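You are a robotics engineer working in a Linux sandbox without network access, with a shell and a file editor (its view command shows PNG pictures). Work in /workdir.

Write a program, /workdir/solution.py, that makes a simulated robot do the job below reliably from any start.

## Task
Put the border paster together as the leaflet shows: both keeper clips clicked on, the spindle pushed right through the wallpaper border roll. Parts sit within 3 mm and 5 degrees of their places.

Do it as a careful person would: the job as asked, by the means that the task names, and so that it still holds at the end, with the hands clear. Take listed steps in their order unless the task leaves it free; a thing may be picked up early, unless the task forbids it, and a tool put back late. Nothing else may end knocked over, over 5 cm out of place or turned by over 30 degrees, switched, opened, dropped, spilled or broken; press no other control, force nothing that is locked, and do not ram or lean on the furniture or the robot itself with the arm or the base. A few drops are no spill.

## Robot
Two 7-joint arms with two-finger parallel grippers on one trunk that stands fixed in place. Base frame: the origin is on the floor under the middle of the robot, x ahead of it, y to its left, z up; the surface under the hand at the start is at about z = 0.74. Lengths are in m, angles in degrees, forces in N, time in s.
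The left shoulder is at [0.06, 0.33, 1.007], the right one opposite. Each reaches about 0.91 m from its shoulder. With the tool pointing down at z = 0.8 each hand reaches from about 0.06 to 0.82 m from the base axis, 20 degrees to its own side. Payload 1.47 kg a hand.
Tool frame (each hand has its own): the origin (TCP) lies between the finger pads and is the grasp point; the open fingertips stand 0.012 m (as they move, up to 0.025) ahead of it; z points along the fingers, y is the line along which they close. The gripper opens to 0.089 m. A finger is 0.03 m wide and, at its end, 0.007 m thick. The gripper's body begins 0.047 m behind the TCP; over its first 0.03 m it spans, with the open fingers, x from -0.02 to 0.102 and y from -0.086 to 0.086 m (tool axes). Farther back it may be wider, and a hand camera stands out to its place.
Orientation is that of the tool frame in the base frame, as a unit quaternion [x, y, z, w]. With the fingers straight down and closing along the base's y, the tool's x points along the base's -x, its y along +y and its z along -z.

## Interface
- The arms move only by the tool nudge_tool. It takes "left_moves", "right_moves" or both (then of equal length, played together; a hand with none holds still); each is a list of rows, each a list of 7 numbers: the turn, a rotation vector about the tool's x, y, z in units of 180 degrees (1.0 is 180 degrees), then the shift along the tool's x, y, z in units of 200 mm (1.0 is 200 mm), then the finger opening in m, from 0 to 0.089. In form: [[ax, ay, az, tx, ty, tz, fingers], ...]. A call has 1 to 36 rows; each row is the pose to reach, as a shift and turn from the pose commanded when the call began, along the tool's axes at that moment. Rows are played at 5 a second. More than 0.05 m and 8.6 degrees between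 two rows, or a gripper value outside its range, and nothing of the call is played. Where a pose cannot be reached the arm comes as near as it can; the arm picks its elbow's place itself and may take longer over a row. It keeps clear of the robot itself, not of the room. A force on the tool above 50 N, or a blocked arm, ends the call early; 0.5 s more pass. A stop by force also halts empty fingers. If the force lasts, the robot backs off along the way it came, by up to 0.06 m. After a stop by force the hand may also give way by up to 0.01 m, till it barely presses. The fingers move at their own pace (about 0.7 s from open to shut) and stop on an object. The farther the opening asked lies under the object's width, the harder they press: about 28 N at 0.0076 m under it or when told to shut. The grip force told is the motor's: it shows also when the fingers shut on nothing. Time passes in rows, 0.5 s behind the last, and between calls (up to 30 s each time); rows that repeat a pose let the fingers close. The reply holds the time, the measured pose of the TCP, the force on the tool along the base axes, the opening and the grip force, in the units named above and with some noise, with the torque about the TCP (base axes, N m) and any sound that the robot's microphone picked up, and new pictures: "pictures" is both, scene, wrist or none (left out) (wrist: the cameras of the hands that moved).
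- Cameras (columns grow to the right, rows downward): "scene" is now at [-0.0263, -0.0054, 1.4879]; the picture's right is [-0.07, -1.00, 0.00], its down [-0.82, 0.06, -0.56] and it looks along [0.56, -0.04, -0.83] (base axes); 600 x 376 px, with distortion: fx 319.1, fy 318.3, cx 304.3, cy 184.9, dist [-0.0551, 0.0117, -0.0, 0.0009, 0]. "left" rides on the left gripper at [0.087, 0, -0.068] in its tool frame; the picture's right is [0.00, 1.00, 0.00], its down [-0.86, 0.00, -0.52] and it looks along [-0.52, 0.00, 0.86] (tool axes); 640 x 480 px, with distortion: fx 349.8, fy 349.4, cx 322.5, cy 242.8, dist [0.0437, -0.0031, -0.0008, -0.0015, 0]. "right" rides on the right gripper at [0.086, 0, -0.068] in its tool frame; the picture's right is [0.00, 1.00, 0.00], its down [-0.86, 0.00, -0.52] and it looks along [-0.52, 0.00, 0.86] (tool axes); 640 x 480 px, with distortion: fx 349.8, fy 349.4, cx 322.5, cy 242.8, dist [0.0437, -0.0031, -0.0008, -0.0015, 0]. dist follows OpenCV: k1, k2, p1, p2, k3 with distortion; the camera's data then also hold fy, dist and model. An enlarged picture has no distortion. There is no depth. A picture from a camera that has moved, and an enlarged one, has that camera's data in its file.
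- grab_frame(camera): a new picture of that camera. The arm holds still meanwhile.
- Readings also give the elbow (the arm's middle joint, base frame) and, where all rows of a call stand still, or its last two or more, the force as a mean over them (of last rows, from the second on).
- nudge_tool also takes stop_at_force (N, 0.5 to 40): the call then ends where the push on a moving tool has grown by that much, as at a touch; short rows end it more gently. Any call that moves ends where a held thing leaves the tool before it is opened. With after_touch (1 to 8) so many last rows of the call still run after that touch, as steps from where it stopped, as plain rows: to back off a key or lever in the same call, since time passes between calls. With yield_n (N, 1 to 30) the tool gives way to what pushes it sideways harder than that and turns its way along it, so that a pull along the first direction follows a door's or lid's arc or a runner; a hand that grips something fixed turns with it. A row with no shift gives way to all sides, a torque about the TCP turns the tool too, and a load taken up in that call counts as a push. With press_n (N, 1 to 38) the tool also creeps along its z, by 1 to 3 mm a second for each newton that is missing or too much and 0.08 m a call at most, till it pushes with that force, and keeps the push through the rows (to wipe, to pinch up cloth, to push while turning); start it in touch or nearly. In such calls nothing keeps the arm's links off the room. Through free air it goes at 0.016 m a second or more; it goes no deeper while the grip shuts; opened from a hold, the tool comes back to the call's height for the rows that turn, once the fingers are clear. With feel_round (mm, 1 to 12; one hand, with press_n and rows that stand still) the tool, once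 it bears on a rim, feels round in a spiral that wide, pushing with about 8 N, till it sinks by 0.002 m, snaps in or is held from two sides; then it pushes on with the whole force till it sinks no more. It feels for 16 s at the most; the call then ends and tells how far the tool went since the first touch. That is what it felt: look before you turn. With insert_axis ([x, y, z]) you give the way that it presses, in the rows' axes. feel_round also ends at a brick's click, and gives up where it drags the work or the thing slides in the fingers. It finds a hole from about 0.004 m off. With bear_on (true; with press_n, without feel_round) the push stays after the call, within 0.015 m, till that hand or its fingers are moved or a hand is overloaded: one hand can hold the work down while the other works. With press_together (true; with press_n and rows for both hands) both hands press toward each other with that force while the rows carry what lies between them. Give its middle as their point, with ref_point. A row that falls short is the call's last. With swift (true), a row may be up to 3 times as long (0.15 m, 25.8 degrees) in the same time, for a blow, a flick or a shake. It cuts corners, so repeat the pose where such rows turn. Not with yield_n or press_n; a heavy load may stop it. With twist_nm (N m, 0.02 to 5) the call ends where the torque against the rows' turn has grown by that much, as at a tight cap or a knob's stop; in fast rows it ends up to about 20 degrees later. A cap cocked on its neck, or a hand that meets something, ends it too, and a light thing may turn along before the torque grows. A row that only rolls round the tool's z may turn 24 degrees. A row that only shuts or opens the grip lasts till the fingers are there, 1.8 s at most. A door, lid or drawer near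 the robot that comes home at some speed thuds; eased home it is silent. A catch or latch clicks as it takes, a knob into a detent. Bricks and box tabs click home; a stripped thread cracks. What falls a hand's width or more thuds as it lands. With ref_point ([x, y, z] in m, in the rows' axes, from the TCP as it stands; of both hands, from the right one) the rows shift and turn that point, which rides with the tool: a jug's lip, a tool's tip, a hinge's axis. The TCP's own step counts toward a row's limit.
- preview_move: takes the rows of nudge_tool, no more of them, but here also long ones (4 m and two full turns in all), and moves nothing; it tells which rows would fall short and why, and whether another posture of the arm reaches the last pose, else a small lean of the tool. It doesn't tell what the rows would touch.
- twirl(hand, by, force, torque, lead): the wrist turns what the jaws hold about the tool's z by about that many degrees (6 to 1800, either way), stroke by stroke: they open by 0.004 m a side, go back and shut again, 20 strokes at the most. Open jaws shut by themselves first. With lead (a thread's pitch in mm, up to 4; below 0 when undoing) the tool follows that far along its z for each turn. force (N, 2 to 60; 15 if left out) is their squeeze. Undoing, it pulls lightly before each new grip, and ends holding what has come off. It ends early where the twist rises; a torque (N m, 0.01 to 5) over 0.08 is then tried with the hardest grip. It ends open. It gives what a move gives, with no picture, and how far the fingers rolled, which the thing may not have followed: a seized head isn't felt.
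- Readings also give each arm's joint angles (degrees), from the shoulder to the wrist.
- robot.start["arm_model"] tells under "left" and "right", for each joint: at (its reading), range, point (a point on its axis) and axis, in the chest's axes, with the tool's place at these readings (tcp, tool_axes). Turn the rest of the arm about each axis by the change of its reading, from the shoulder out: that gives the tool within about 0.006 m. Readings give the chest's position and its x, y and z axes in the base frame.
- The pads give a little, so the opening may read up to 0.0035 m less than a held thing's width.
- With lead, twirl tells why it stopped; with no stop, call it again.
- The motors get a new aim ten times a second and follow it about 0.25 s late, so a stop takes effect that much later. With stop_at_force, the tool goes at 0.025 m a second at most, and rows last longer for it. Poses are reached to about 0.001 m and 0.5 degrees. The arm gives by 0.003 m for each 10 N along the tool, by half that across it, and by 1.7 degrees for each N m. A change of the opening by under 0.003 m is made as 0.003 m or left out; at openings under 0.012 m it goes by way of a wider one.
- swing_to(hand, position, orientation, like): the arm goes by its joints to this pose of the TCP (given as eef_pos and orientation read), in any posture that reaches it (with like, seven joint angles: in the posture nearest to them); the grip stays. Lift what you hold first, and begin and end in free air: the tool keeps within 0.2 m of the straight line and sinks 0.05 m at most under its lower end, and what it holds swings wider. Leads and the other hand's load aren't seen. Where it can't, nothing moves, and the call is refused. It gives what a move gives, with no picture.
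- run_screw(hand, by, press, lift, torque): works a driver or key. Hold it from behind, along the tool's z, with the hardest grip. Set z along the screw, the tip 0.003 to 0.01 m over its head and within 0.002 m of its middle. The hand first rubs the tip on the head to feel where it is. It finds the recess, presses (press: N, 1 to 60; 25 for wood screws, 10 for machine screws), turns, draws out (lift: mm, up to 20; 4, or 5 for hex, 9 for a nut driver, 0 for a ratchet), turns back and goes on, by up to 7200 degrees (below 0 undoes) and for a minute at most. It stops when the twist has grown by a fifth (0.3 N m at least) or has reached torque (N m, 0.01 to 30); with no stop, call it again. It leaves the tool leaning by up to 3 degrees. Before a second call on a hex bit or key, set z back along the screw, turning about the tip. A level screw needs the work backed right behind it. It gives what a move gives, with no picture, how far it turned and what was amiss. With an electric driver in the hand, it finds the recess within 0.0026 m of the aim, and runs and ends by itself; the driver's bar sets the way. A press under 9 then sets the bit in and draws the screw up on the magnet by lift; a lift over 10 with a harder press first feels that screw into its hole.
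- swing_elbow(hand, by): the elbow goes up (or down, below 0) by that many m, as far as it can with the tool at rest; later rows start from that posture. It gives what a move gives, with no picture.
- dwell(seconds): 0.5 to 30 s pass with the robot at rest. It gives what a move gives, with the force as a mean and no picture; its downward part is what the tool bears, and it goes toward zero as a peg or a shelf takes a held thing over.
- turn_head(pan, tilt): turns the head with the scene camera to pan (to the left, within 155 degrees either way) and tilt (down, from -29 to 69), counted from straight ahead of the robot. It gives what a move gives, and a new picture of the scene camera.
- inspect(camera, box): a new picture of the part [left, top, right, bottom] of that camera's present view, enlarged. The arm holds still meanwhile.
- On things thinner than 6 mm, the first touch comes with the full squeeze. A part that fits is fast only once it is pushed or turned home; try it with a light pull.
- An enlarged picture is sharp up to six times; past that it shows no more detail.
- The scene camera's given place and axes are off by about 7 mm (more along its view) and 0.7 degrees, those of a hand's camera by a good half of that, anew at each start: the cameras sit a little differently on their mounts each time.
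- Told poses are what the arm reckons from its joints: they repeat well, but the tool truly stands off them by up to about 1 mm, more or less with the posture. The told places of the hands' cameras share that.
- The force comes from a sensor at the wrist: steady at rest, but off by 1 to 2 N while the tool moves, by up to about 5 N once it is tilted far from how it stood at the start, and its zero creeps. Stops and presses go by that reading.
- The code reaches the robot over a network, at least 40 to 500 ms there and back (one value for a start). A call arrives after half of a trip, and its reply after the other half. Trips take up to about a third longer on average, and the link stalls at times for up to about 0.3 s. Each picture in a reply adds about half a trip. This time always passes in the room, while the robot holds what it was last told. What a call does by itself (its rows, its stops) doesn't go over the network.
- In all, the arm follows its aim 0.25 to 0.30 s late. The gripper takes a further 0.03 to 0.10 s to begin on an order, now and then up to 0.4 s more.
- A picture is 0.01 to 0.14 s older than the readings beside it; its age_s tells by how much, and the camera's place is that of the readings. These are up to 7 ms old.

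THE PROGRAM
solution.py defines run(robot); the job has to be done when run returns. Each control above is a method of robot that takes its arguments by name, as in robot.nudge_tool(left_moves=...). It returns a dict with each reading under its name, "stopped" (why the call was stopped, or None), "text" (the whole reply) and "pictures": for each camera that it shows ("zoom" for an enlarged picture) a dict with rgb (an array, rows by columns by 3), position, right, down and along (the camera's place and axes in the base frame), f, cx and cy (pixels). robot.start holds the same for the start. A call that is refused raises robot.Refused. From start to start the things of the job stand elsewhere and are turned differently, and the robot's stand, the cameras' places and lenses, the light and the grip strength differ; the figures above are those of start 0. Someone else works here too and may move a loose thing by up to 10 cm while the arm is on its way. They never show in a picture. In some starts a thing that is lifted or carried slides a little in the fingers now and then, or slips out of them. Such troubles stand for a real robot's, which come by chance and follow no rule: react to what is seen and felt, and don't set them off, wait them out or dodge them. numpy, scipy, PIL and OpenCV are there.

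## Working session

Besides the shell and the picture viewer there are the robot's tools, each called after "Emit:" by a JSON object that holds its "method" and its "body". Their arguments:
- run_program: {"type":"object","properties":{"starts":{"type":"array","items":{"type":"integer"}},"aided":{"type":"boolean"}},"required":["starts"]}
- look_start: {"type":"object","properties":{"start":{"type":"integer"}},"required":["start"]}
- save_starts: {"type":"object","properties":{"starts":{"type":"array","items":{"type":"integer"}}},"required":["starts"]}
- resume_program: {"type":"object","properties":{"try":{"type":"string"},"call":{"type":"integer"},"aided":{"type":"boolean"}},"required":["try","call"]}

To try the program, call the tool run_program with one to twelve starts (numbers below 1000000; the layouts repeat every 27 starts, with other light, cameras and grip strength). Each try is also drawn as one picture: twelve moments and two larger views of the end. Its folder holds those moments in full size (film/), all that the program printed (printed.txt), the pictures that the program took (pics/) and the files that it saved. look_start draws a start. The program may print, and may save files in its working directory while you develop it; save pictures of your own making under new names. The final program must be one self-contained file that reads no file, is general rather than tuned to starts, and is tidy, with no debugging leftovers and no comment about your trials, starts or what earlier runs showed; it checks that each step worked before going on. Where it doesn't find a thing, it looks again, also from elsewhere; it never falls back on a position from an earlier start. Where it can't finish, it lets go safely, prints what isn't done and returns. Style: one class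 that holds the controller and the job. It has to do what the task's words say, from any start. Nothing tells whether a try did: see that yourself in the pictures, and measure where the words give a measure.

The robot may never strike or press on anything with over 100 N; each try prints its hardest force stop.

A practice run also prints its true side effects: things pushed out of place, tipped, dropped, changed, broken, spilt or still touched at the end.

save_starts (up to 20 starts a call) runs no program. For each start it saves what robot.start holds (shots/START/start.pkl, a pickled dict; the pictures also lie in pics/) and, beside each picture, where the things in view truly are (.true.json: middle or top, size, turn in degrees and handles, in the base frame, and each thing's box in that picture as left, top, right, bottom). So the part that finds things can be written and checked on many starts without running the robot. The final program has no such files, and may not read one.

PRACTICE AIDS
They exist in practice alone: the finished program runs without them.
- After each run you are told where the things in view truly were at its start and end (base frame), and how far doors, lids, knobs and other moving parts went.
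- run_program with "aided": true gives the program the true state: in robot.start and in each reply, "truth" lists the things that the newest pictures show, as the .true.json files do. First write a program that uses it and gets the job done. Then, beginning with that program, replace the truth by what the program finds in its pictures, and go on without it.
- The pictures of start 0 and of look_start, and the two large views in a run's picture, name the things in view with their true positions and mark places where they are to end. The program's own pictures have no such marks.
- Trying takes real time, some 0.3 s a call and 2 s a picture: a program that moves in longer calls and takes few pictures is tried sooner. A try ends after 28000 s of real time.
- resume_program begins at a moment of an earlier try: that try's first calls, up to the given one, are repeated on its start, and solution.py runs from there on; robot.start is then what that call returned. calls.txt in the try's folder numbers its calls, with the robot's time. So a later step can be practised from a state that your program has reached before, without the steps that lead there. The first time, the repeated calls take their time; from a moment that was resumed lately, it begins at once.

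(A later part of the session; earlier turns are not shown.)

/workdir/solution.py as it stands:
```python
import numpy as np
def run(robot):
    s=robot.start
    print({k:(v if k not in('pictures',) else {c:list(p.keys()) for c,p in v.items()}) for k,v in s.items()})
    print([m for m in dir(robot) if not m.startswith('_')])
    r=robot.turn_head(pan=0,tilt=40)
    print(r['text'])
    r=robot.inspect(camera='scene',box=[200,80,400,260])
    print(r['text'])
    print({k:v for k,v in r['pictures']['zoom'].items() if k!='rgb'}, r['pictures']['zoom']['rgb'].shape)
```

View /workdir/tmp/m0.png

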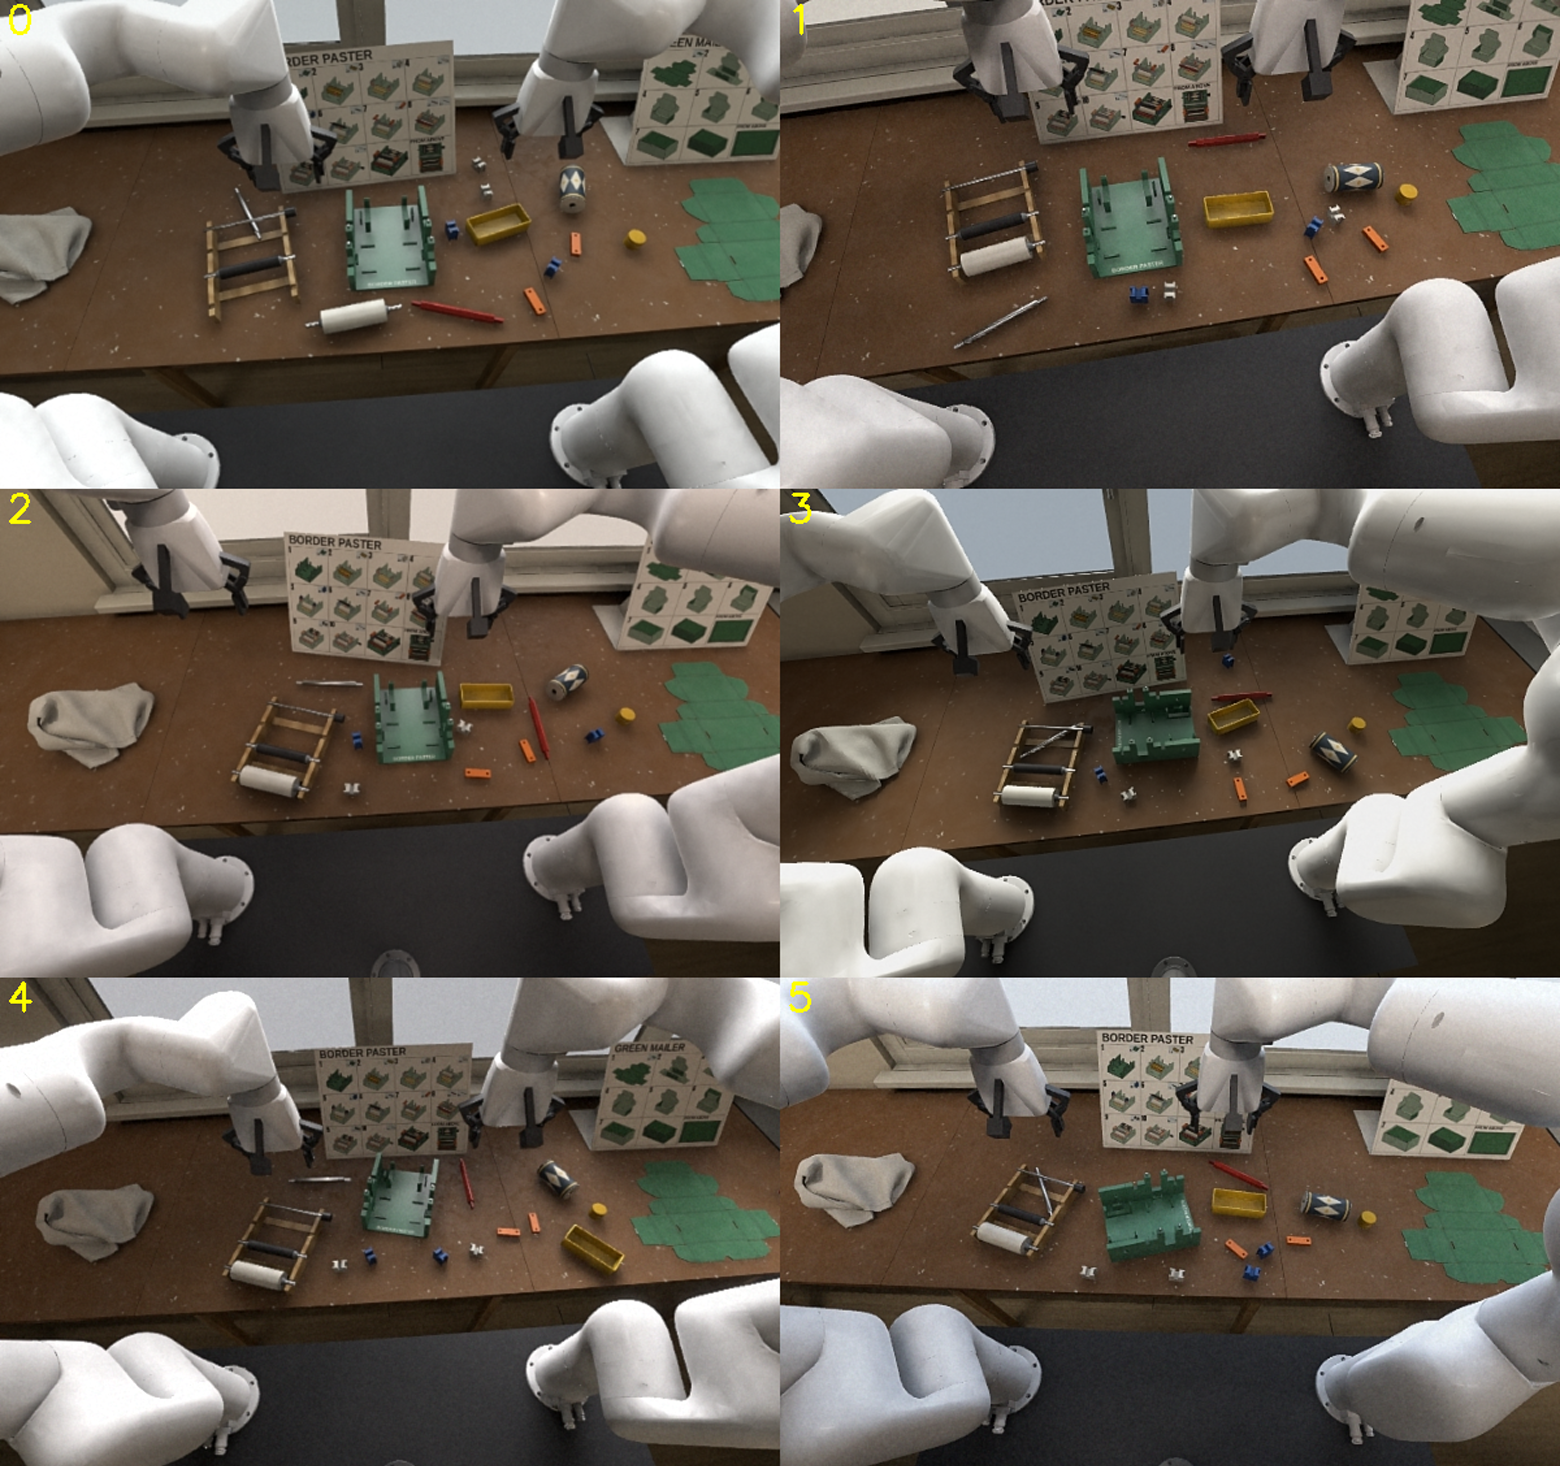

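```bash
cd /workdir; cat > dev/lst.py <<'E'
import pickle, json
for s in range(6,20):
    t=json.load(open(f'shots/{s}/pics/000_scene.true.json'))['things']
    d=pickle.load(open(f'shots/{s}/start.pkl','rb'))
    print('---',s,d['left_eef_pos'],d['right_eef_pos'],d['head pan, tilt'])
    print('; '.join((f"{''.join(w[:4] for w in x['name'].split()[:2])} {x['centre'][0]:.2f},{x['centre'][1]:.2f},{x['centre'][2]:.3f} y{x['yaw']:.0f}"+(f" T{x['tilt']}" if x['tilt'] else '')) if 'yaw' in x else str(x) for x in t))
E
python3 dev/lst.py
```

```text
--- 6 [0.3686, 0.1332, 1.079] [0.4536, -0.664, 1.0528] [2.4, 48.4]
pastfram 0.73,-0.01,0.791 y-95; pasttrou 0.70,-0.23,0.756 y-90; whitbear 0.61,-0.38,0.752 y-80; bluebear 0.49,-0.03,0.757 y-15; whitbear 0.56,-0.07,0.752 y53; bluebear 0.83,-0.25,0.757 y-77; ribbpast 0.53,0.24,0.772 y-86; presroll 0.59,0.25,0.772 y-86; guidrod 0.69,0.28,0.753 y-1 T15; rollspin 0.71,0.25,0.772 y-86; wipebar 0.76,-0.23,0.750 y-92; wallbord 0.74,-0.42,0.766 y-50; keepclip 0.59,-0.24,0.746 y-41; keepclip 0.53,-0.33,0.746 y-116; {'name': 'green mailer left front ear', 'centre': [0.515, -0.745, 0.741], 'handles': [[0.519, -0.73, 0.741]], 'moves': 'turns', 'axis': [1.0, 0.0, 0.0], 'pivot': [0.513, -0.765, 0.741], 'now': -0.0, 'shut_open': [90.0, 0.0], 'box': [525, 220, 544, 233]}; {'name': 'green mailer left inner wall', 'centre': [0.586, -0.676, 0.741], 'handles': [[0.586, -0.658, 0.741]], 'moves': 'turns', 'axis': [1.0, 0.0, 0.0], 'pivot': [0.586, -0.702, 0.741], 'now': -0.0, 'shut_open': [90.0, 0.0], 'box': [493, 199, 518, 219]}
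--- 7 [0.407, 0.3028, 1.0609] [0.4433, -0.1337, 1.0389] [-0.7, 54.8]
pastfram 0.53,0.13,0.791 y-90; pasttrou 0.48,-0.06,0.756 y-97; whitbear 0.41,-0.07,0.752 y163; bluebear 0.34,-0.23,0.757 y81; whitbear 0.40,-0.14,0.752 y96; bluebear 0.35,0.03,0.757 y146; ribbpast 0.36,0.27,0.762 y103; presroll 0.50,0.35,0.772 y-82; guidrod 0.65,0.33,0.747 y-63 T45; rollspin 0.62,0.36,0.772 y-82; wipebar 0.61,-0.06,0.750 y-79; wallbord 0.62,-0.23,0.766 y-20; keepclip 0.48,-0.20,0.746 y-77; keepclip 0.36,-0.35,0.746 y-44; rollrest 0.53,0.36,0.758 y-82; yelltest 0.49,-0.41,0.755 y-60
--- 8 [0.3891, 0.2496, 1.1049] [0.3786, -0.1002, 1.0814] [-1.5, 57.2]
pastfram 0.47,0.03,0.791 y-90; pasttrou 0.37,-0.14,0.756 y99; whitbear 0.29,-0.09,0.752 y124; bluebear 0.31,0.09,0.757 y119; whitbear 0.32,-0.28,0.752 y38; bluebear 0.32,-0.34,0.757 y79; ribbpast 0.29,0.28,0.772 y-85; presroll 0.36,0.28,0.772 y-85; guidrod 0.56,0.26,0.747 y102; rollspin 0.48,0.29,0.772 y-85; wipebar 0.60,-0.20,0.750 y136; wallbord 0.52,-0.38,0.766 y-68; keepclip 0.29,-0.21,0.746 y-155; keepclip 0.38,-0.32,0.746 y-34; rollrest 0.39,0.28,0.758 y-85
--- 9 [0.4095, 0.2161, 1.0808] [0.3705, -0.1256, 1.1047] [0.5, 59.2]
pastfram 0.42,-0.00,0.791 y89; pasttrou 0.37,-0.17,0.756 y35; whitbear 0.34,-0.36,0.752 y-58; bluebear 0.26,0.11,0.757 y-72; whitbear 0.57,-0.27,0.752 y161; bluebear 0.36,-0.31,0.757 y106; ribbpast 0.33,0.28,0.772 y-105; presroll 0.40,0.26,0.772 y-105; guidrod 0.26,0.23,0.747 y-86; rollspin 0.52,0.23,0.772 y-105; wipebar 0.57,-0.14,0.750 y92; wallbord 0.56,-0.41,0.766 y-61; keepclip 0.26,-0.26,0.746 y9; keepclip 0.26,-0.41,0.746 y150; rollrest 0.43,0.26,0.758 y-105
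--- 10 [0.4883, 0.2762, 1.0065] [0.4318, -0.1666, 1.0591] [-7.8, 55.1]
pastfram 0.48,-0.02,0.791 y0; pasttrou 0.47,-0.22,0.756 y-87; whitbear 0.32,0.10,0.752 y41; bluebear 0.60,0.08,0.757 y19; whitbear 0.34,-0.18,0.752 y145; bluebear 0.33,-0.30,0.757 y4; ribbpast 0.36,0.25,0.772 y-92; presroll 0.43,0.25,0.772 y-92; guidrod 0.56,0.22,0.750 y35 T16; rollspin 0.55,0.23,0.772 y-92; wipebar 0.66,-0.30,0.750 y-157; wallbord 0.45,-0.46,0.766 y15; keepclip 0.39,-0.28,0.746 y-33; keepclip 0.35,-0.41,0.746 y37; rollrest 0.45,0.24,0.758 y-92; leaf 0.79,0.01,0.873 y-99
--- 11 [0.4651, 0.2235, 1.0532] [0.434, -0.1598, 1.04] [-5.7, 56.6]
pastfram 0.45,-0.02,0.791 y-1; pasttrou 0.49,-0.25,0.756 y-101; whitbear 0.30,-0.06,0.752 y-21; bluebear 0.62,-0.25,0.757 y45; whitbear 0.36,-0.22,0.752 y138; bluebear 0.43,-0.48,0.757 y147; ribbpast 0.42,0.22,0.772 y-68; presroll 0.48,0.25,0.772 y-68; guidrod 0.54,0.27,0.772 y-68; rollspin 0.60,0.28,0.772 y-68; wipebar 0.59,-0.09,0.750 y93; wallbord 0.53,-0.39,0.766 y-39; keepclip 0.29,-0.22,0.746 y-34; keepclip 0.36,-0.36,0.746 y-110; rollrest 0.51,0.26,0.758 y-68; leaf 0.77,-0.05,0.873 y-89
--- 12 [0.4015, 0.2299, 1.0331] [0.3824, -0.0847, 1.0841] [4.0, 58.9]
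pastfram 0.46,0.10,0.791 y78; pasttrou 0.32,-0.09,0.756 y-2; whitbear 0.42,-0.11,0.752 y-165; bluebear 0.42,-0.26,0.757 y-116; whitbear 0.35,-0.26,0.752 y2; bluebear 0.30,0.08,0.757 y3; ribbpast 0.33,0.35,0.772 y-96; presroll 0.40,0.34,0.772 y-96; guidrod 0.46,0.34,0.772 y-96; rollspin 0.52,0.32,0.772 y-96; wipebar 0.55,-0.16,0.750 y-108; wallbord 0.44,-0.36,0.766 y-13; keepclip 0.32,-0.19,0.746 y-28; keepclip 0.27,-0.29,0.746 y-95; rollrest 0.42,0.34,0.758 y-96; leaf 0.74,0.04,0.873 y-80
--- 13 [0.3645, 0.142, 1.0774] [0.4443, -0.128, 1.014] [1.1, 57.1]
pastfram 0.47,0.02,0.791 y-84; pasttrou 0.51,-0.41,0.756 y-176; whitbear 0.38,0.19,0.752 y-3; bluebear 0.42,-0.33,0.757 y93; whitbear 0.32,-0.08,0.752 y20; bluebear 0.29,0.11,0.757 y30; ribbpast 0.31,0.34,0.772 y-100; presroll 0.38,0.33,0.772 y-100; guidrod 0.56,0.25,0.747 y-90; rollspin 0.50,0.30,0.772 y-100; wipebar 0.49,-0.18,0.750 y-65; wallbord 0.52,-0.33,0.766 y171; keepclip 0.32,-0.20,0.746 y44; keepclip 0.39,-0.27,0.746 y102; rollrest 0.40,0.32,0.758 y-100; leaf 0.73,0.07,0.873 y-98
--- 14 [0.4132, 0.3153, 1.0613] [0.3786, -0.0998, 1.0709] [1.9, 59.1]
pastfram 0.42,0.08,0.791 y96; pasttrou 0.38,-0.10,0.756 y-104; whitbear 0.26,-0.08,0.752 y-117; bluebear 0.43,-0.24,0.757 y179; whitbear 0.25,0.04,0.752 y48; bluebear 0.32,-0.36,0.757 y137; ribbpast 0.35,0.34,0.772 y-78; presroll 0.42,0.35,0.772 y-78; guidrod 0.51,0.42,0.753 y-168 T5; rollspin 0.54,0.37,0.772 y-78; wipebar 0.49,-0.19,0.750 y78; wallbord 0.48,-0.36,0.766 y138; keepclip 0.29,-0.21,0.746 y-57; keepclip 0.31,-0.28,0.746 y-58; rollrest 0.44,0.36,0.758 y-78; leaf 0.73,-0.01,0.873 y-89
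--- 15 [0.3712, 0.1248, 1.0865] [0.421, -0.1912, 1.042] [-14.4, 59.5]
pastfram 0.48,0.02,0.791 y90; pasttrou 0.44,-0.18,0.756 y-109; whitbear 0.58,-0.17,0.752 y40; bluebear 0.58,-0.24,0.757 y-139; whitbear 0.29,-0.04,0.752 y-92; bluebear 0.49,-0.33,0.757 y137; ribbpast 0.30,0.23,0.762 y-89; presroll 0.41,0.24,0.772 y-90; guidrod 0.44,0.23,0.753 y10; rollspin 0.53,0.23,0.772 y-90; wipebar 0.28,-0.37,0.750 y-100; wallbord 0.49,-0.47,0.766 y167; keepclip 0.33,-0.19,0.746 y-55; keepclip 0.41,-0.32,0.746 y-94; rollrest 0.43,0.24,0.758 y-90; leaf 0.79,-0.05,0.873 y-89
--- 16 [0.4282, 0.3019, 1.0446] [0.4471, -0.1193, 1.0426] [4.8, 54.2]
pastfram 0.53,0.09,0.791 y102; pasttrou 0.58,-0.11,0.756 y-98; whitbear 0.38,-0.32,0.752 y91; bluebear 0.43,-0.27,0.757 y178; whitbear 0.40,-0.04,0.752 y93; bluebear 0.32,0.11,0.757 y68; ribbpast 0.38,0.32,0.772 y-73; presroll 0.45,0.34,0.772 y-73; guidrod 0.55,0.40,0.751 y39 T17; rollspin 0.57,0.37,0.772 y-73; wipebar 0.75,-0.15,0.750 y21; wallbord 0.49,-0.33,0.766 y76; keepclip 0.35,-0.21,0.746 y30; keepclip 0.53,-0.25,0.746 y-91; rollrest 0.47,0.35,0.758 y-73; leaf 0.77,0.16,0.873 y-92
--- 17 [0.4494, 0.1105, 1.0136] [0.4079, -0.2182, 1.0721] [-6.8, 56.0]
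pastfram 0.51,-0.00,0.791 y-92; pasttrou 0.35,-0.38,0.756 y79; whitbear 0.47,-0.25,0.752 y-118; bluebear 0.49,-0.41,0.757 y117; whitbear 0.49,-0.17,0.752 y64; bluebear 0.64,-0.35,0.757 y144; ribbpast 0.35,0.21,0.762 y-81; presroll 0.51,0.29,0.772 y-90; guidrod 0.57,0.32,0.752 y-172 T2; rollspin 0.63,0.29,0.772 y-90; wipebar 0.63,-0.21,0.750 y-80; wallbord 0.53,-0.34,0.766 y0; keepclip 0.41,-0.24,0.746 y-87; keepclip 0.43,-0.42,0.746 y-36; rollrest 0.54,0.29,0.758 y-90; yelltest 0.49,-0.51,0.755 y-60
--- 18 [0.4322, 0.1657, 1.0528] [0.5724, -0.3305, 1.008] [0.3, 52.3]
pastfram 0.50,0.03,0.791 y87; pasttrou 0.57,-0.15,0.756 y-102; whitbear 0.66,-0.15,0.752 y-124; bluebear 0.39,-0.34,0.757 y5; whitbear 0.48,-0.13,0.752 y19; bluebear 0.65,0.04,0.757 y-148; ribbpast 0.46,0.26,0.772 y-87; presroll 0.53,0.26,0.772 y-87; guidrod 0.67,0.28,0.750 y-150 T17; rollspin 0.65,0.26,0.772 y-87; wipebar 0.72,-0.34,0.750 y83; wallbord 0.59,-0.36,0.766 y160; keepclip 0.45,-0.34,0.746 y-66; keepclip 0.44,-0.43,0.746 y-134; rollrest 0.56,0.27,0.758 y-87; yelltest 0.55,-0.56,0.755 y-60
--- 19 [0.4242, 0.1851, 1.0365] [0.4195, -0.1948, 1.0281] [-8.7, 58.2]
pastfram 0.35,-0.00,0.791 y174; pasttrou 0.50,-0.15,0.756 y89; whitbear 0.58,-0.15,0.752 y-111; bluebear 0.47,-0.30,0.757 y-62; whitbear 0.26,-0.36,0.752 y-141; bluebear 0.38,-0.36,0.757 y144; ribbpast 0.28,0.30,0.772 y-105; presroll 0.35,0.29,0.772 y-105; guidrod 0.48,0.25,0.750 y-173 T16; rollspin 0.47,0.25,0.772 y-105; wipebar 0.56,-0.44,0.750 y-141; wallbord 0.38,-0.47,0.766 y-165; keepclip 0.41,-0.27,0.746 y-44; keepclip 0.32,-0.30,0.746 y-120; rollrest 0.38,0.28,0.758 y-105; leaf 0.74,0.01,0.873 y-87
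```

View /workdir/tmp/m1.png

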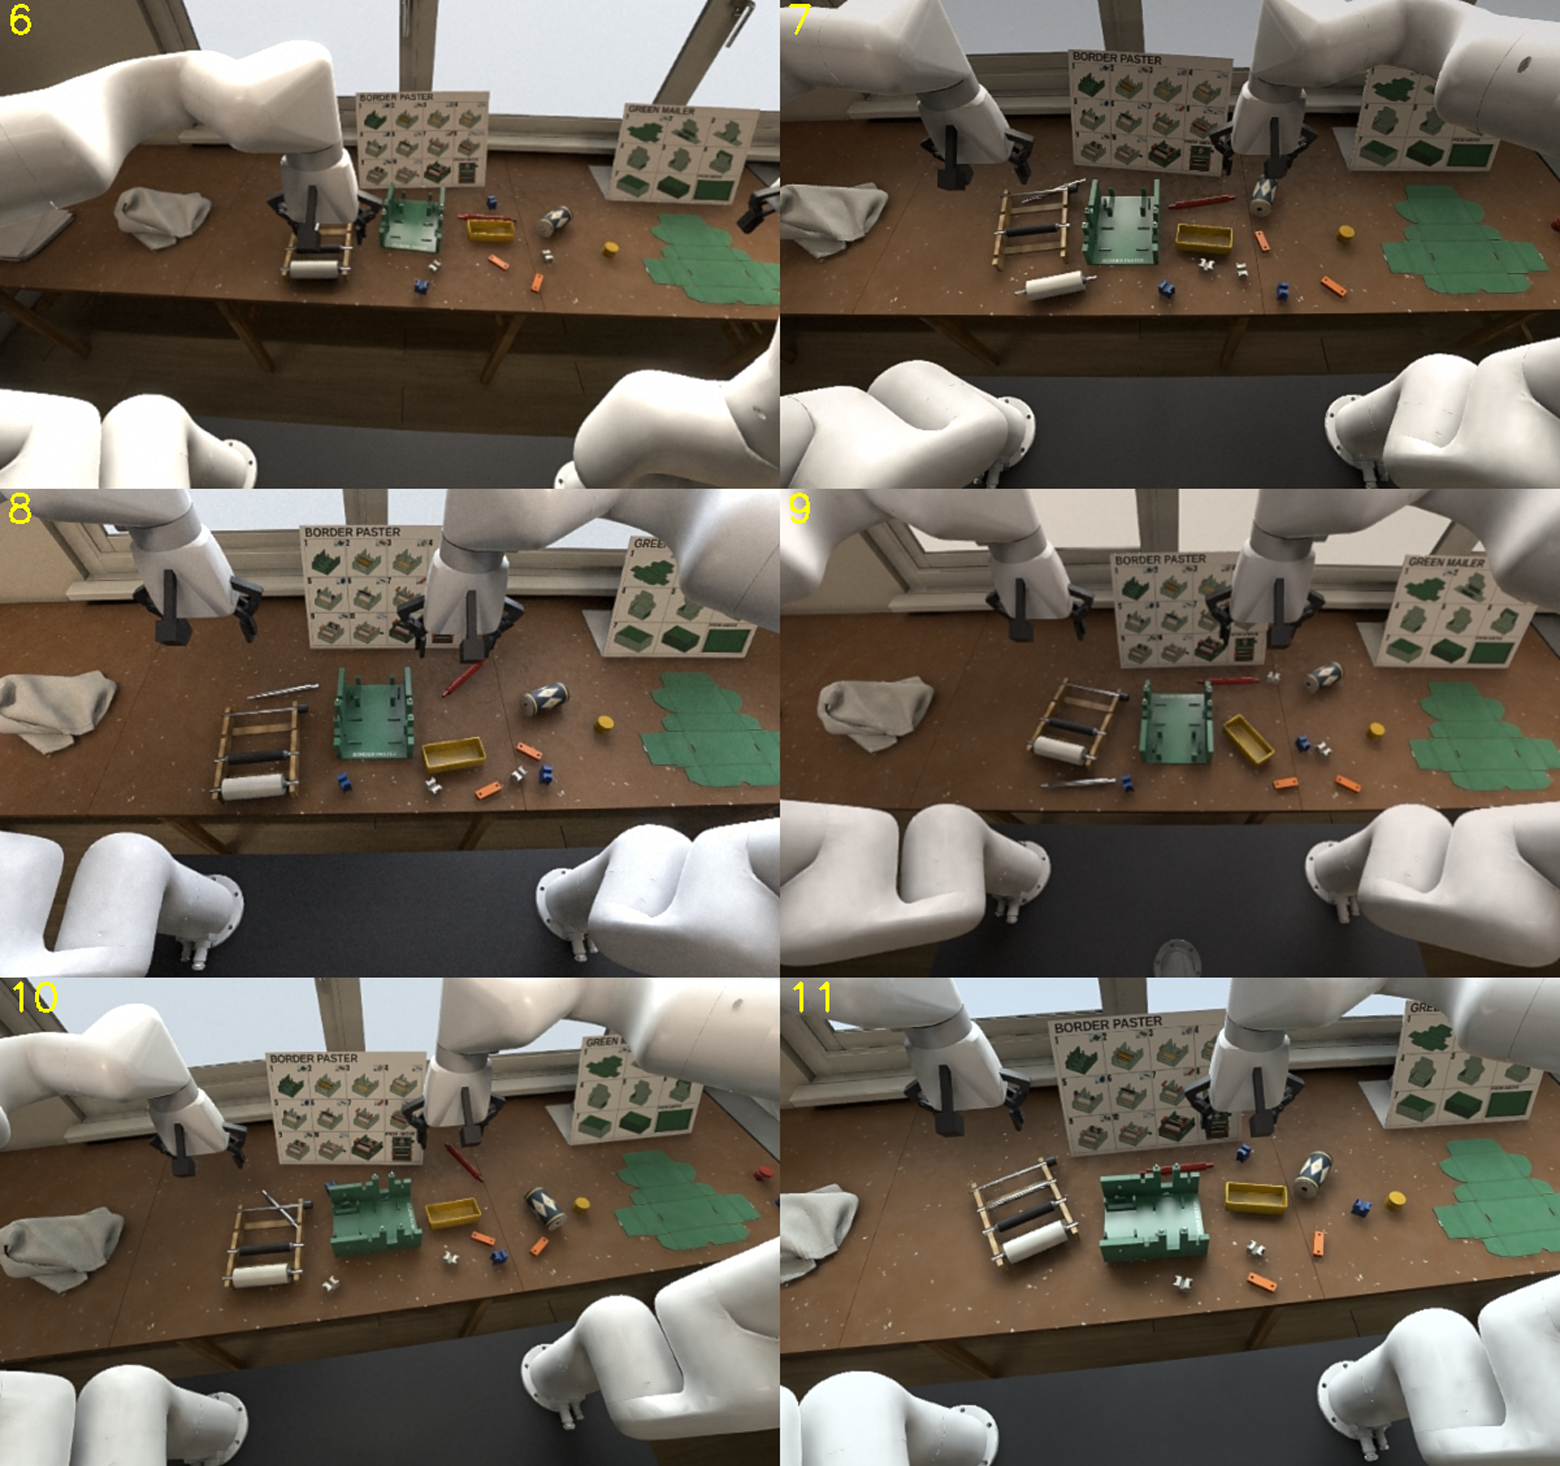

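View /workdir/tmp/m2.png

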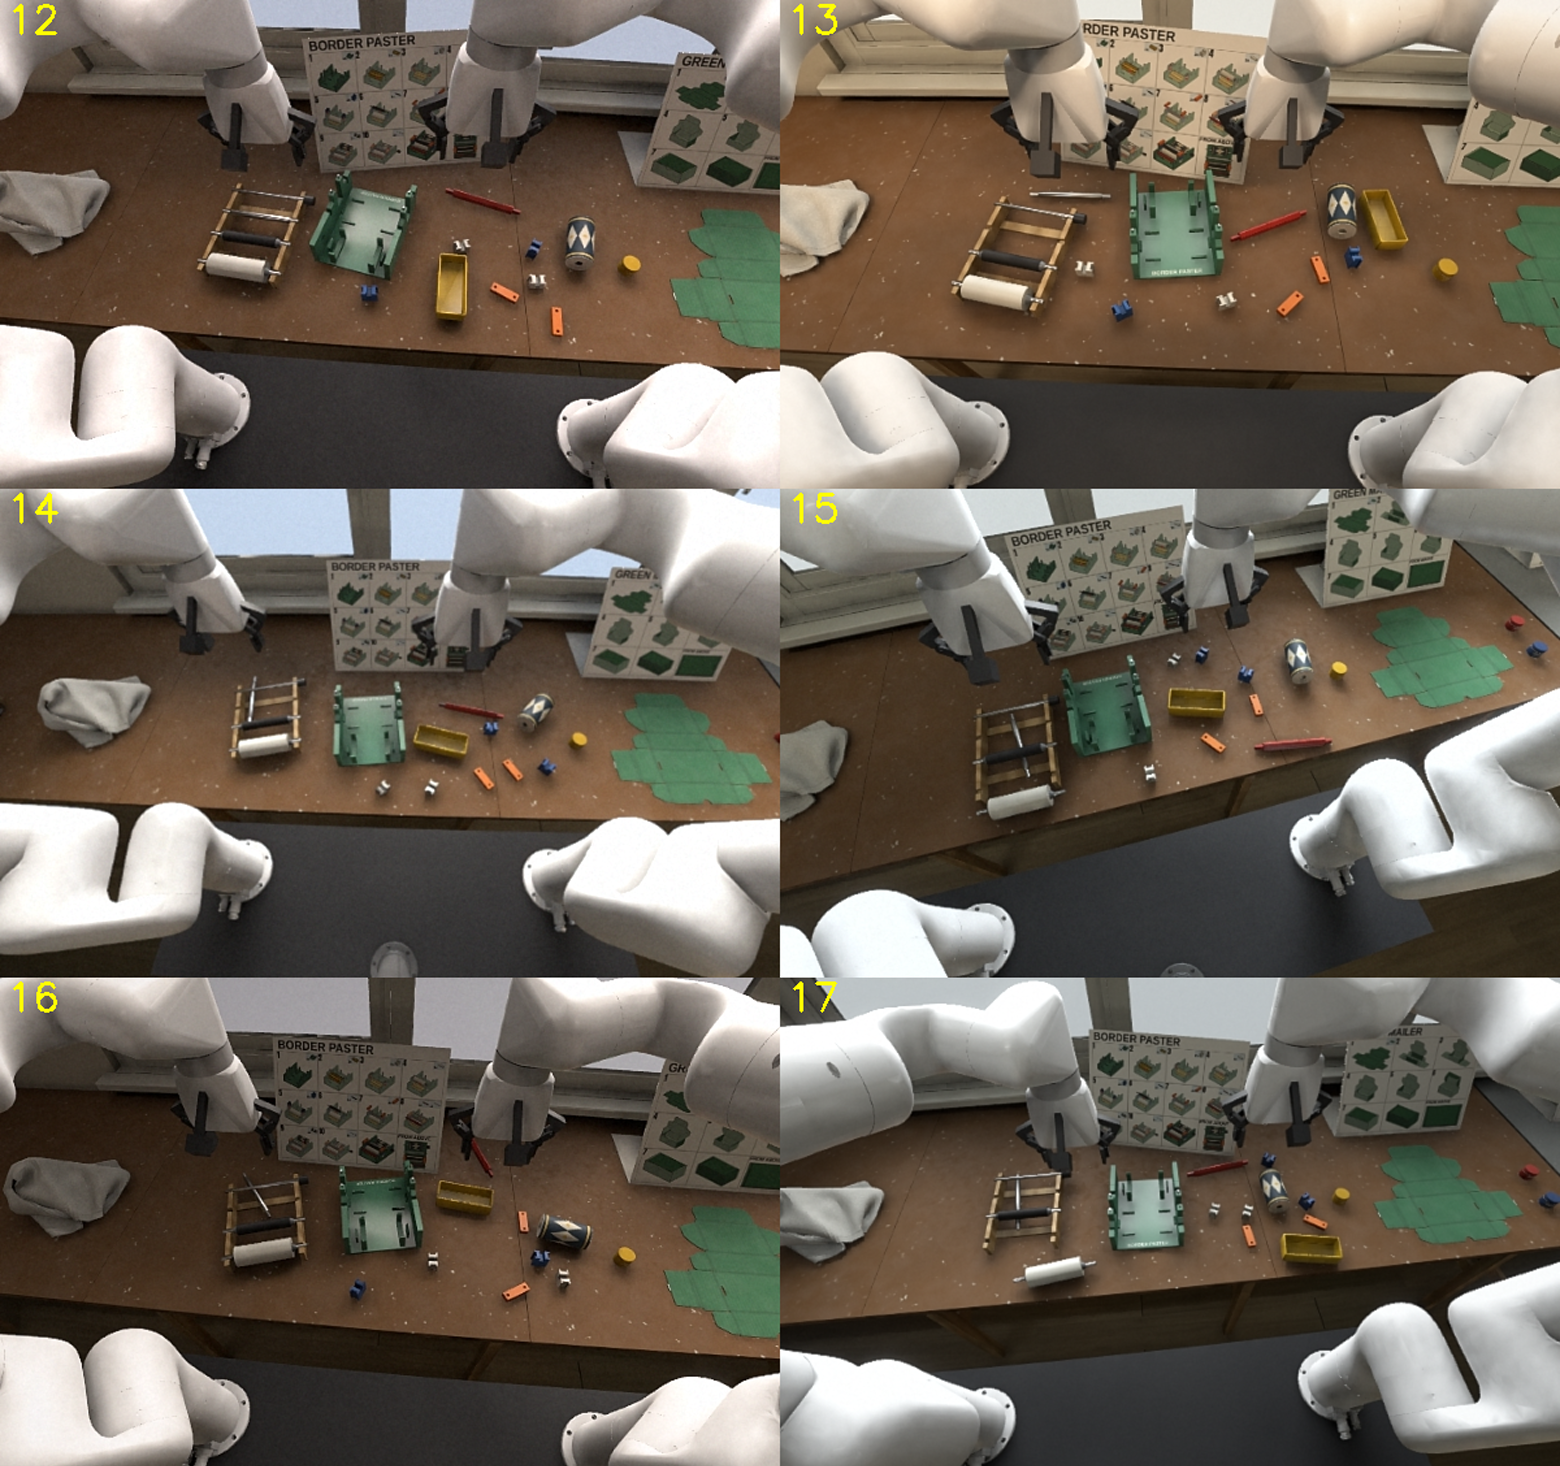

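```bash
cd /workdir; cat > dev/mini.py <<'E'
import numpy as np, cv2, pickle
from scipy.spatial.transform import Rotation as Rot
def Rz(d): return Rot.from_euler('z',d,degrees=True).as_matrix()
def Ry(d): return Rot.from_euler('y',d,degrees=True).as_matrix()
def Rx(d): return Rot.from_euler('x',d,degrees=True).as_matrix()
DOWN=np.diag([-1.,1,-1])
class B:
    def __init__(s,robot):
        s.r=robot; s.last=robot.start; s.g={h:robot.start[h+'_opening'] for h in('left','right')}
        s.g={h:min(v,0.089) for h,v in s.g.items()}
    def pose(s,h): return np.array(s.last[h+'_eef_pos']),Rot.from_quat(s.last[h+'_orientation']).as_matrix()
    def go(s,h,p,R=None,g=None,step=0.04,**kw):
        p0,R0=s.pose(h)
        if R is None:R=R0
        if g is not None:s.g[h]=g
        d=R0.T@(np.array(p)-p0); w=Rot.from_matrix(R0.T@R).as_rotvec()
        n=int(max(np.linalg.norm(d)/step,np.degrees(np.linalg.norm(w))/8))+1
        n=min(n,35)
        rows=[list(w*k/n/np.pi)+list(d*k/n/0.2)+[s.g[h]] for k in list(range(1,n+1))+[n]]
        s.last=s.r.nudge_tool(**{h+'_moves':rows},**kw)
        if s.last['stopped']: print('STOP',s.last['stopped'])
        return s.last
    def aim(s,h,cam,target,yaw=0):
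        # put camera at cam, looking at target; tool x plane vertical
        a=np.array(target,float)-cam; a/=np.linalg.norm(a)
        hd=np.degrees(np.arctan2(a[1],a[0])) if a[2]>-0.999 else yaw
        tilt=np.degrees(np.arccos(-a[2]))-31.1
        R=Rz(hd)@Ry(-tilt)@DOWN
        p=np.array(cam)-R@np.array([0.087,0,-0.068])
        return s.go(h,p,R)
E
cat dev/mini.py > solution.py; cat >> solution.py <<'E'
def run(robot):
    b=B(robot)
    b.go('right',[0.4,-0.4,1.05])
    b.go('left',[0.4,0.1,1.0])
    r=b.aim('left',np.array([0.42,0.04,1.0]),[0.72,0.012,0.80])
    print(r['text'])
    r=robot.grab_frame(camera='left')
E
```

```text
(no output)
```

Emit:
{"method": "run_program", "body": {"starts": [0]}}

```text
start 0: the program ran to its end; ended at 5 s after 4 calls; force stops 0; side effects: none; picture: runs/003_start0/film.png
truly, at the start (base frame, m): paster frame middle [0.479, -0.029, 0.791], turned -90.0 degrees; paste trough middle [0.508, -0.27, 0.756], turned 106.0 degrees; white bearing block middle [0.605, -0.265, 0.752], turned -82.0 degrees; blue bearing block middle [0.499, -0.167, 0.757], turned -81.0 degrees; white bearing block middle [0.696, -0.265, 0.752], turned 118.0 degrees; blue bearing block middle [0.39, -0.359, 0.757], turned 50.0 degrees; ribbed paste roller middle [0.31, 0.046, 0.762], turned -81.0 degrees; press roller middle [0.427, 0.252, 0.772], turned -78.0 degrees; guide rod middle [0.588, 0.287, 0.75], turned 26.0 degrees; roll spindle middle [0.546, 0.269, 0.772], turned -78.0 degrees; wiper bar middle [0.312, -0.15, 0.75], turned 73.0 degrees; wallpaper border roll middle [0.593, -0.464, 0.766], turned -18.0 degrees; keeper clip middle [0.322, -0.306, 0.746], turned 105.0 degrees; keeper clip middle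 [0.45, -0.431, 0.746], turned -107.0 degrees; roller rest middle [0.452, 0.257, 0.758], turned -78.0 degrees; leaflet middle [0.758, 0.011, 0.873], turned -85.0 degrees
truly, at the end (base frame, m): paster frame middle [0.479, -0.029, 0.791], turned -90.0 degrees; paste trough middle [0.508, -0.27, 0.756], turned 106.0 degrees; white bearing block middle [0.605, -0.265, 0.752], turned -82.0 degrees; blue bearing block middle [0.499, -0.167, 0.757], turned -81.0 degrees; white bearing block middle [0.696, -0.265, 0.752], turned 118.0 degrees; blue bearing block middle [0.39, -0.359, 0.757], turned 50.0 degrees; ribbed paste roller middle [0.31, 0.046, 0.762], turned -81.0 degrees; press roller middle [0.427, 0.252, 0.772], turned -78.0 degrees; guide rod middle [0.588, 0.287, 0.75], turned 26.0 degrees; roll spindle middle [0.546, 0.269, 0.772], turned -78.0 degrees; wiper bar middle [0.312, -0.15, 0.75], turned 73.0 degrees; wallpaper border roll middle [0.593, -0.464, 0.766], turned -18.0 degrees; keeper clip middle [0.322, -0.306, 0.746], turned 105.0 degrees; keeper clip middle [0.45, -0.431, 0.746], turned -107.0 degrees; leaflet middle [0.758, 0.011, 0.873], turned -85.0 degrees; roller rest middle [0.452, 0.257, 0.758], turned -78.0 degrees
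time: 4.5
left_eef_pos: [0.5268, 0.0296, 0.9751]
left_orientation: [0.045, 0.975, -0.009, 0.219]
left_contact_force: [0.6, 0.0, 0.3]
left_ft_torque: [-0.01, 0.08, -0.01]
left_opening: 0.0889
left_grip_force: 0.1
left_joint angles: [48.7, 2.6, -12.7, 120.6, -20.7, 36.7, -134.7]
left_elbow: [0.111, 0.2891, 1.2969]
right_eef_pos: [0.3996, -0.3999, 1.0497]
right_orientation: [0.0, 1.0, 0.0, 0.0]
right_contact_force: [0.1, 0.3, -0.1]
right_ft_torque: [-0.04, 0.02, 0.01]
right_opening: 0.0889
right_grip_force: 0.1
right_joint angles: [74.3, -61.4, -51.1, 123.8, -44.1, 101.1, -146.9]
right_elbow: [0.0341, -0.574, 1.1758]
left joints allow a turn about the tool's z of: [40.0, -310.0]
chest position: [-0.0, -0.0002, 1.007]
chest axes: [[1.0, -0.0001, 0.0], [0.0001, 1.0, 0.0], [0.0, 0.0, 1.0]]
head pan, tilt: [-4.1, 55.8]
```

View /workdir/runs/003_start0/pics/004_left.png

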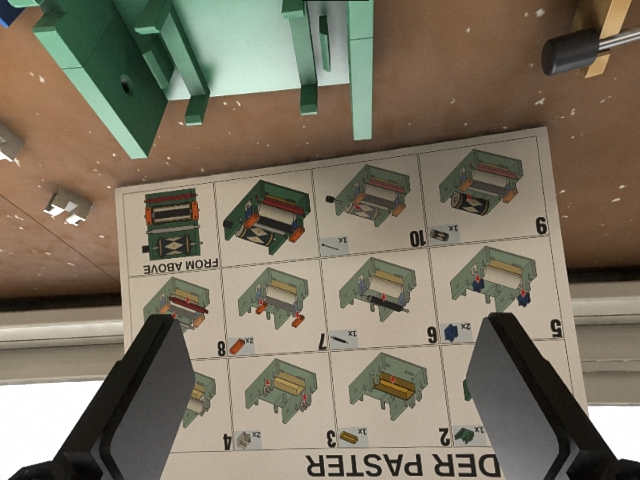

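```bash
cd /workdir; ls runs/003_start0/pics; cat runs/003_start0/calls.txt | cut -c1-300
```

```text
000_left.json
000_left.png
000_right.json
000_right.png
000_scene.json
000_scene.png
004_left.json
004_left.png
1 1.6 s nudge_tool
2 2.9 s nudge_tool
3 4.5 s nudge_tool
4 4.6 s grab_frame
```

```bash
cd /workdir; cat dev/mini.py > solution.py; cat >> solution.py <<'E'
def proj(c,P):
    d=np.array(P)-c['position']; z=d@c['along']
    return np.array([c['cx']+c['f']*(d@c['right'])/z, c['cy']+c['f']*(d@c['down'])/z])
def ray(c,u,v): return np.array(c['along'])+np.array(c['right'])*(u-c['cx'])/c['f']+np.array(c['down'])*(v-c['cy'])/c['f']
def run(robot):
    b=B(robot)
    b.go('right',[0.4,-0.4,1.05])
    b.go('left',[0.4,0.1,1.0])
    r=b.aim('left',np.array([0.42,0.04,1.0]),[0.72,0.012,0.80])
    c=robot.grab_frame(camera='left')['pictures']['left']
    def tab(u,v):
        d=ray(c,u,v); return c['position']+d*(0.742-c['position'][2])/d[2]
    A=tab(546,127); Bb=tab(115,188)
    print(A,Bb,np.linalg.norm(A-Bb))
    ex=(Bb-A)/np.linalg.norm(Bb-A); back=np.cross([0,0,1],ex)
    # lean from the left edge
    best=min(range(0,60),key=lambda t: min(np.linalg.norm(proj(c,A+l*(back*np.sin(np.radians(t))+np.array([0,0,1])*np.cos(np.radians(t))))-[587,420]) for l in np.arange(0.05,0.4,0.002)))
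    up=back*np.sin(np.radians(best))+np.array([0,0,1])*np.cos(np.radians(best))
    n=np.cross(up,ex); n*=-np.sign(n[0])
    print(best,n)
    def onp(u,v):
        d=ray(c,u,v); return c['position']+d*((A-c['position'])@n)/(d@n)
    p9=onp(483,188); p10=onp(367,205); p5=onp(500,288)
    dx=p10-p9; dy=p5-p9
    print(dx,dy)
    r=b.aim('left',np.array([0.45,0.0,1.02]),p5+1.5*dx+dy*1.3)
    c=robot.grab_frame(camera='left')['pictures']['left']
    for i in range(3):
        for j in range(4):
            m=p9+dx*j+dy*(2-i)
            q=np.array([proj(c,m+dx*a*0.54+dy*e*0.54) for a in(-1,1) for e in(-1,1)])
            box=[int(max(0,q[:,0].min())),int(max(0,q[:,1].min())),int(min(639,q[:,0].max())),int(min(479,q[:,1].max()))]
            z=robot.inspect(camera='left',box=box)['pictures']['zoom']['rgb']
            cv2.imwrite(f'panel{i*4+j+1:02d}.png',z[::-1,::-1,::-1])
E
```

```text
(no output)
```

Emit:
{"method": "run_program", "body": {"starts": [0]}}

```text
start 0: the program ran to its end; ended at 9 s after 18 calls; force stops 0; side effects: none; picture: runs/004_start0/film.png
truly, at the start (base frame, m): paster frame middle [0.479, -0.029, 0.791], turned -90.0 degrees; paste trough middle [0.508, -0.27, 0.756], turned 106.0 degrees; white bearing block middle [0.605, -0.265, 0.752], turned -82.0 degrees; blue bearing block middle [0.499, -0.167, 0.757], turned -81.0 degrees; white bearing block middle [0.696, -0.265, 0.752], turned 118.0 degrees; blue bearing block middle [0.39, -0.359, 0.757], turned 50.0 degrees; ribbed paste roller middle [0.31, 0.046, 0.762], turned -81.0 degrees; press roller middle [0.427, 0.252, 0.772], turned -78.0 degrees; guide rod middle [0.588, 0.287, 0.75], turned 26.0 degrees; roll spindle middle [0.546, 0.269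, 0.772], turned -78.0 degrees; wiper bar middle [0.312, -0.15, 0.75], turned 73.0 degrees; wallpaper border roll middle [0.593, -0.464, 0.766], turned -18.0 degrees; keeper clip middle [0.322, -0.306, 0.746], turned 105.0 degrees; keeper clip middle [0.45, -0.431, 0.746], turned -107.0 degrees; roller rest middle [0.452, 0.257, 0.758], turned -78.0 degrees; leaflet middle [0.758, 0.011, 0.873], turned -85.0 degrees
truly, at the end (base frame, m): paster frame middle [0.479, -0.029, 0.791], turned -90.0 degrees; paste trough middle [0.508, -0.27, 0.756], turned 106.0 degrees; white bearing block middle [0.605, -0.265, 0.752], turned -82.0 degrees; blue bearing block middle [0.499, -0.167, 0.757], turned -81.0 degrees; white bearing block middle [0.696, -0.265, 0.752], turned 118.0 degrees; blue bearing block middle [0.39, -0.359, 0.757], turned 50.0 degrees; ribbed paste roller middle [0.31, 0.046, 0.762], turned -81.0 degrees; press roller middle [0.427, 0.252, 0.772], turned -78.0 degrees; guide rod middle [0.588, 0.287, 0.75], turned 26.0 degrees; roll spindle middle [0.546, 0.269, 0.772], turned -78.0 degrees; wiper bar middle [0.312, -0.15, 0.75], turned 73.0 degrees; wallpaper border roll middle [0.593, -0.464, 0.766], turned -18.0 degrees; keeper clip middle [0.322, -0.306, 0.746], turned 105.0 degrees; keeper clip middle [0.45, -0.431, 0.746], turned -107.0 degrees; leaflet middle [0.758, 0.011, 0.873], turned -85.0 degrees; yellow tester pot middle [0.445, -0.56, 0.755], turned -60.0 degrees
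[0.63867831 0.21835883 0.742     ] [ 0.67989695 -0.20871229  0.742     ] 0.42905561183267854
30 [-0.86201982 -0.08319758  0.5       ]
[ 0.01154222 -0.10425258  0.00255213] [0.04467469 0.00779303 0.07831766]
```

```bash
cd /workdir; ls runs/004_start0/; python3 - <<'E'
import cv2,numpy as np
ims=[cv2.resize(cv2.imread(f'runs/004_start0/panel{i:02d}.png'),(760,570),interpolation=cv2.INTER_CUBIC) for i in range(1,13)]
for k in range(3):
    a=ims[k*4:k*4+4]
    cv2.imwrite(f'tmp/leaf{k}.png',np.vstack([np.hstack(a[:2]),np.hstack(a[2:])]))
E
```

```text
calls.txt
film
film.png
panel01.png
panel02.png
panel03.png
panel04.png
panel05.png
panel06.png
panel07.png
panel08.png
panel09.png
panel10.png
panel11.png
panel12.png
pics
printed.txt
solution.py
```

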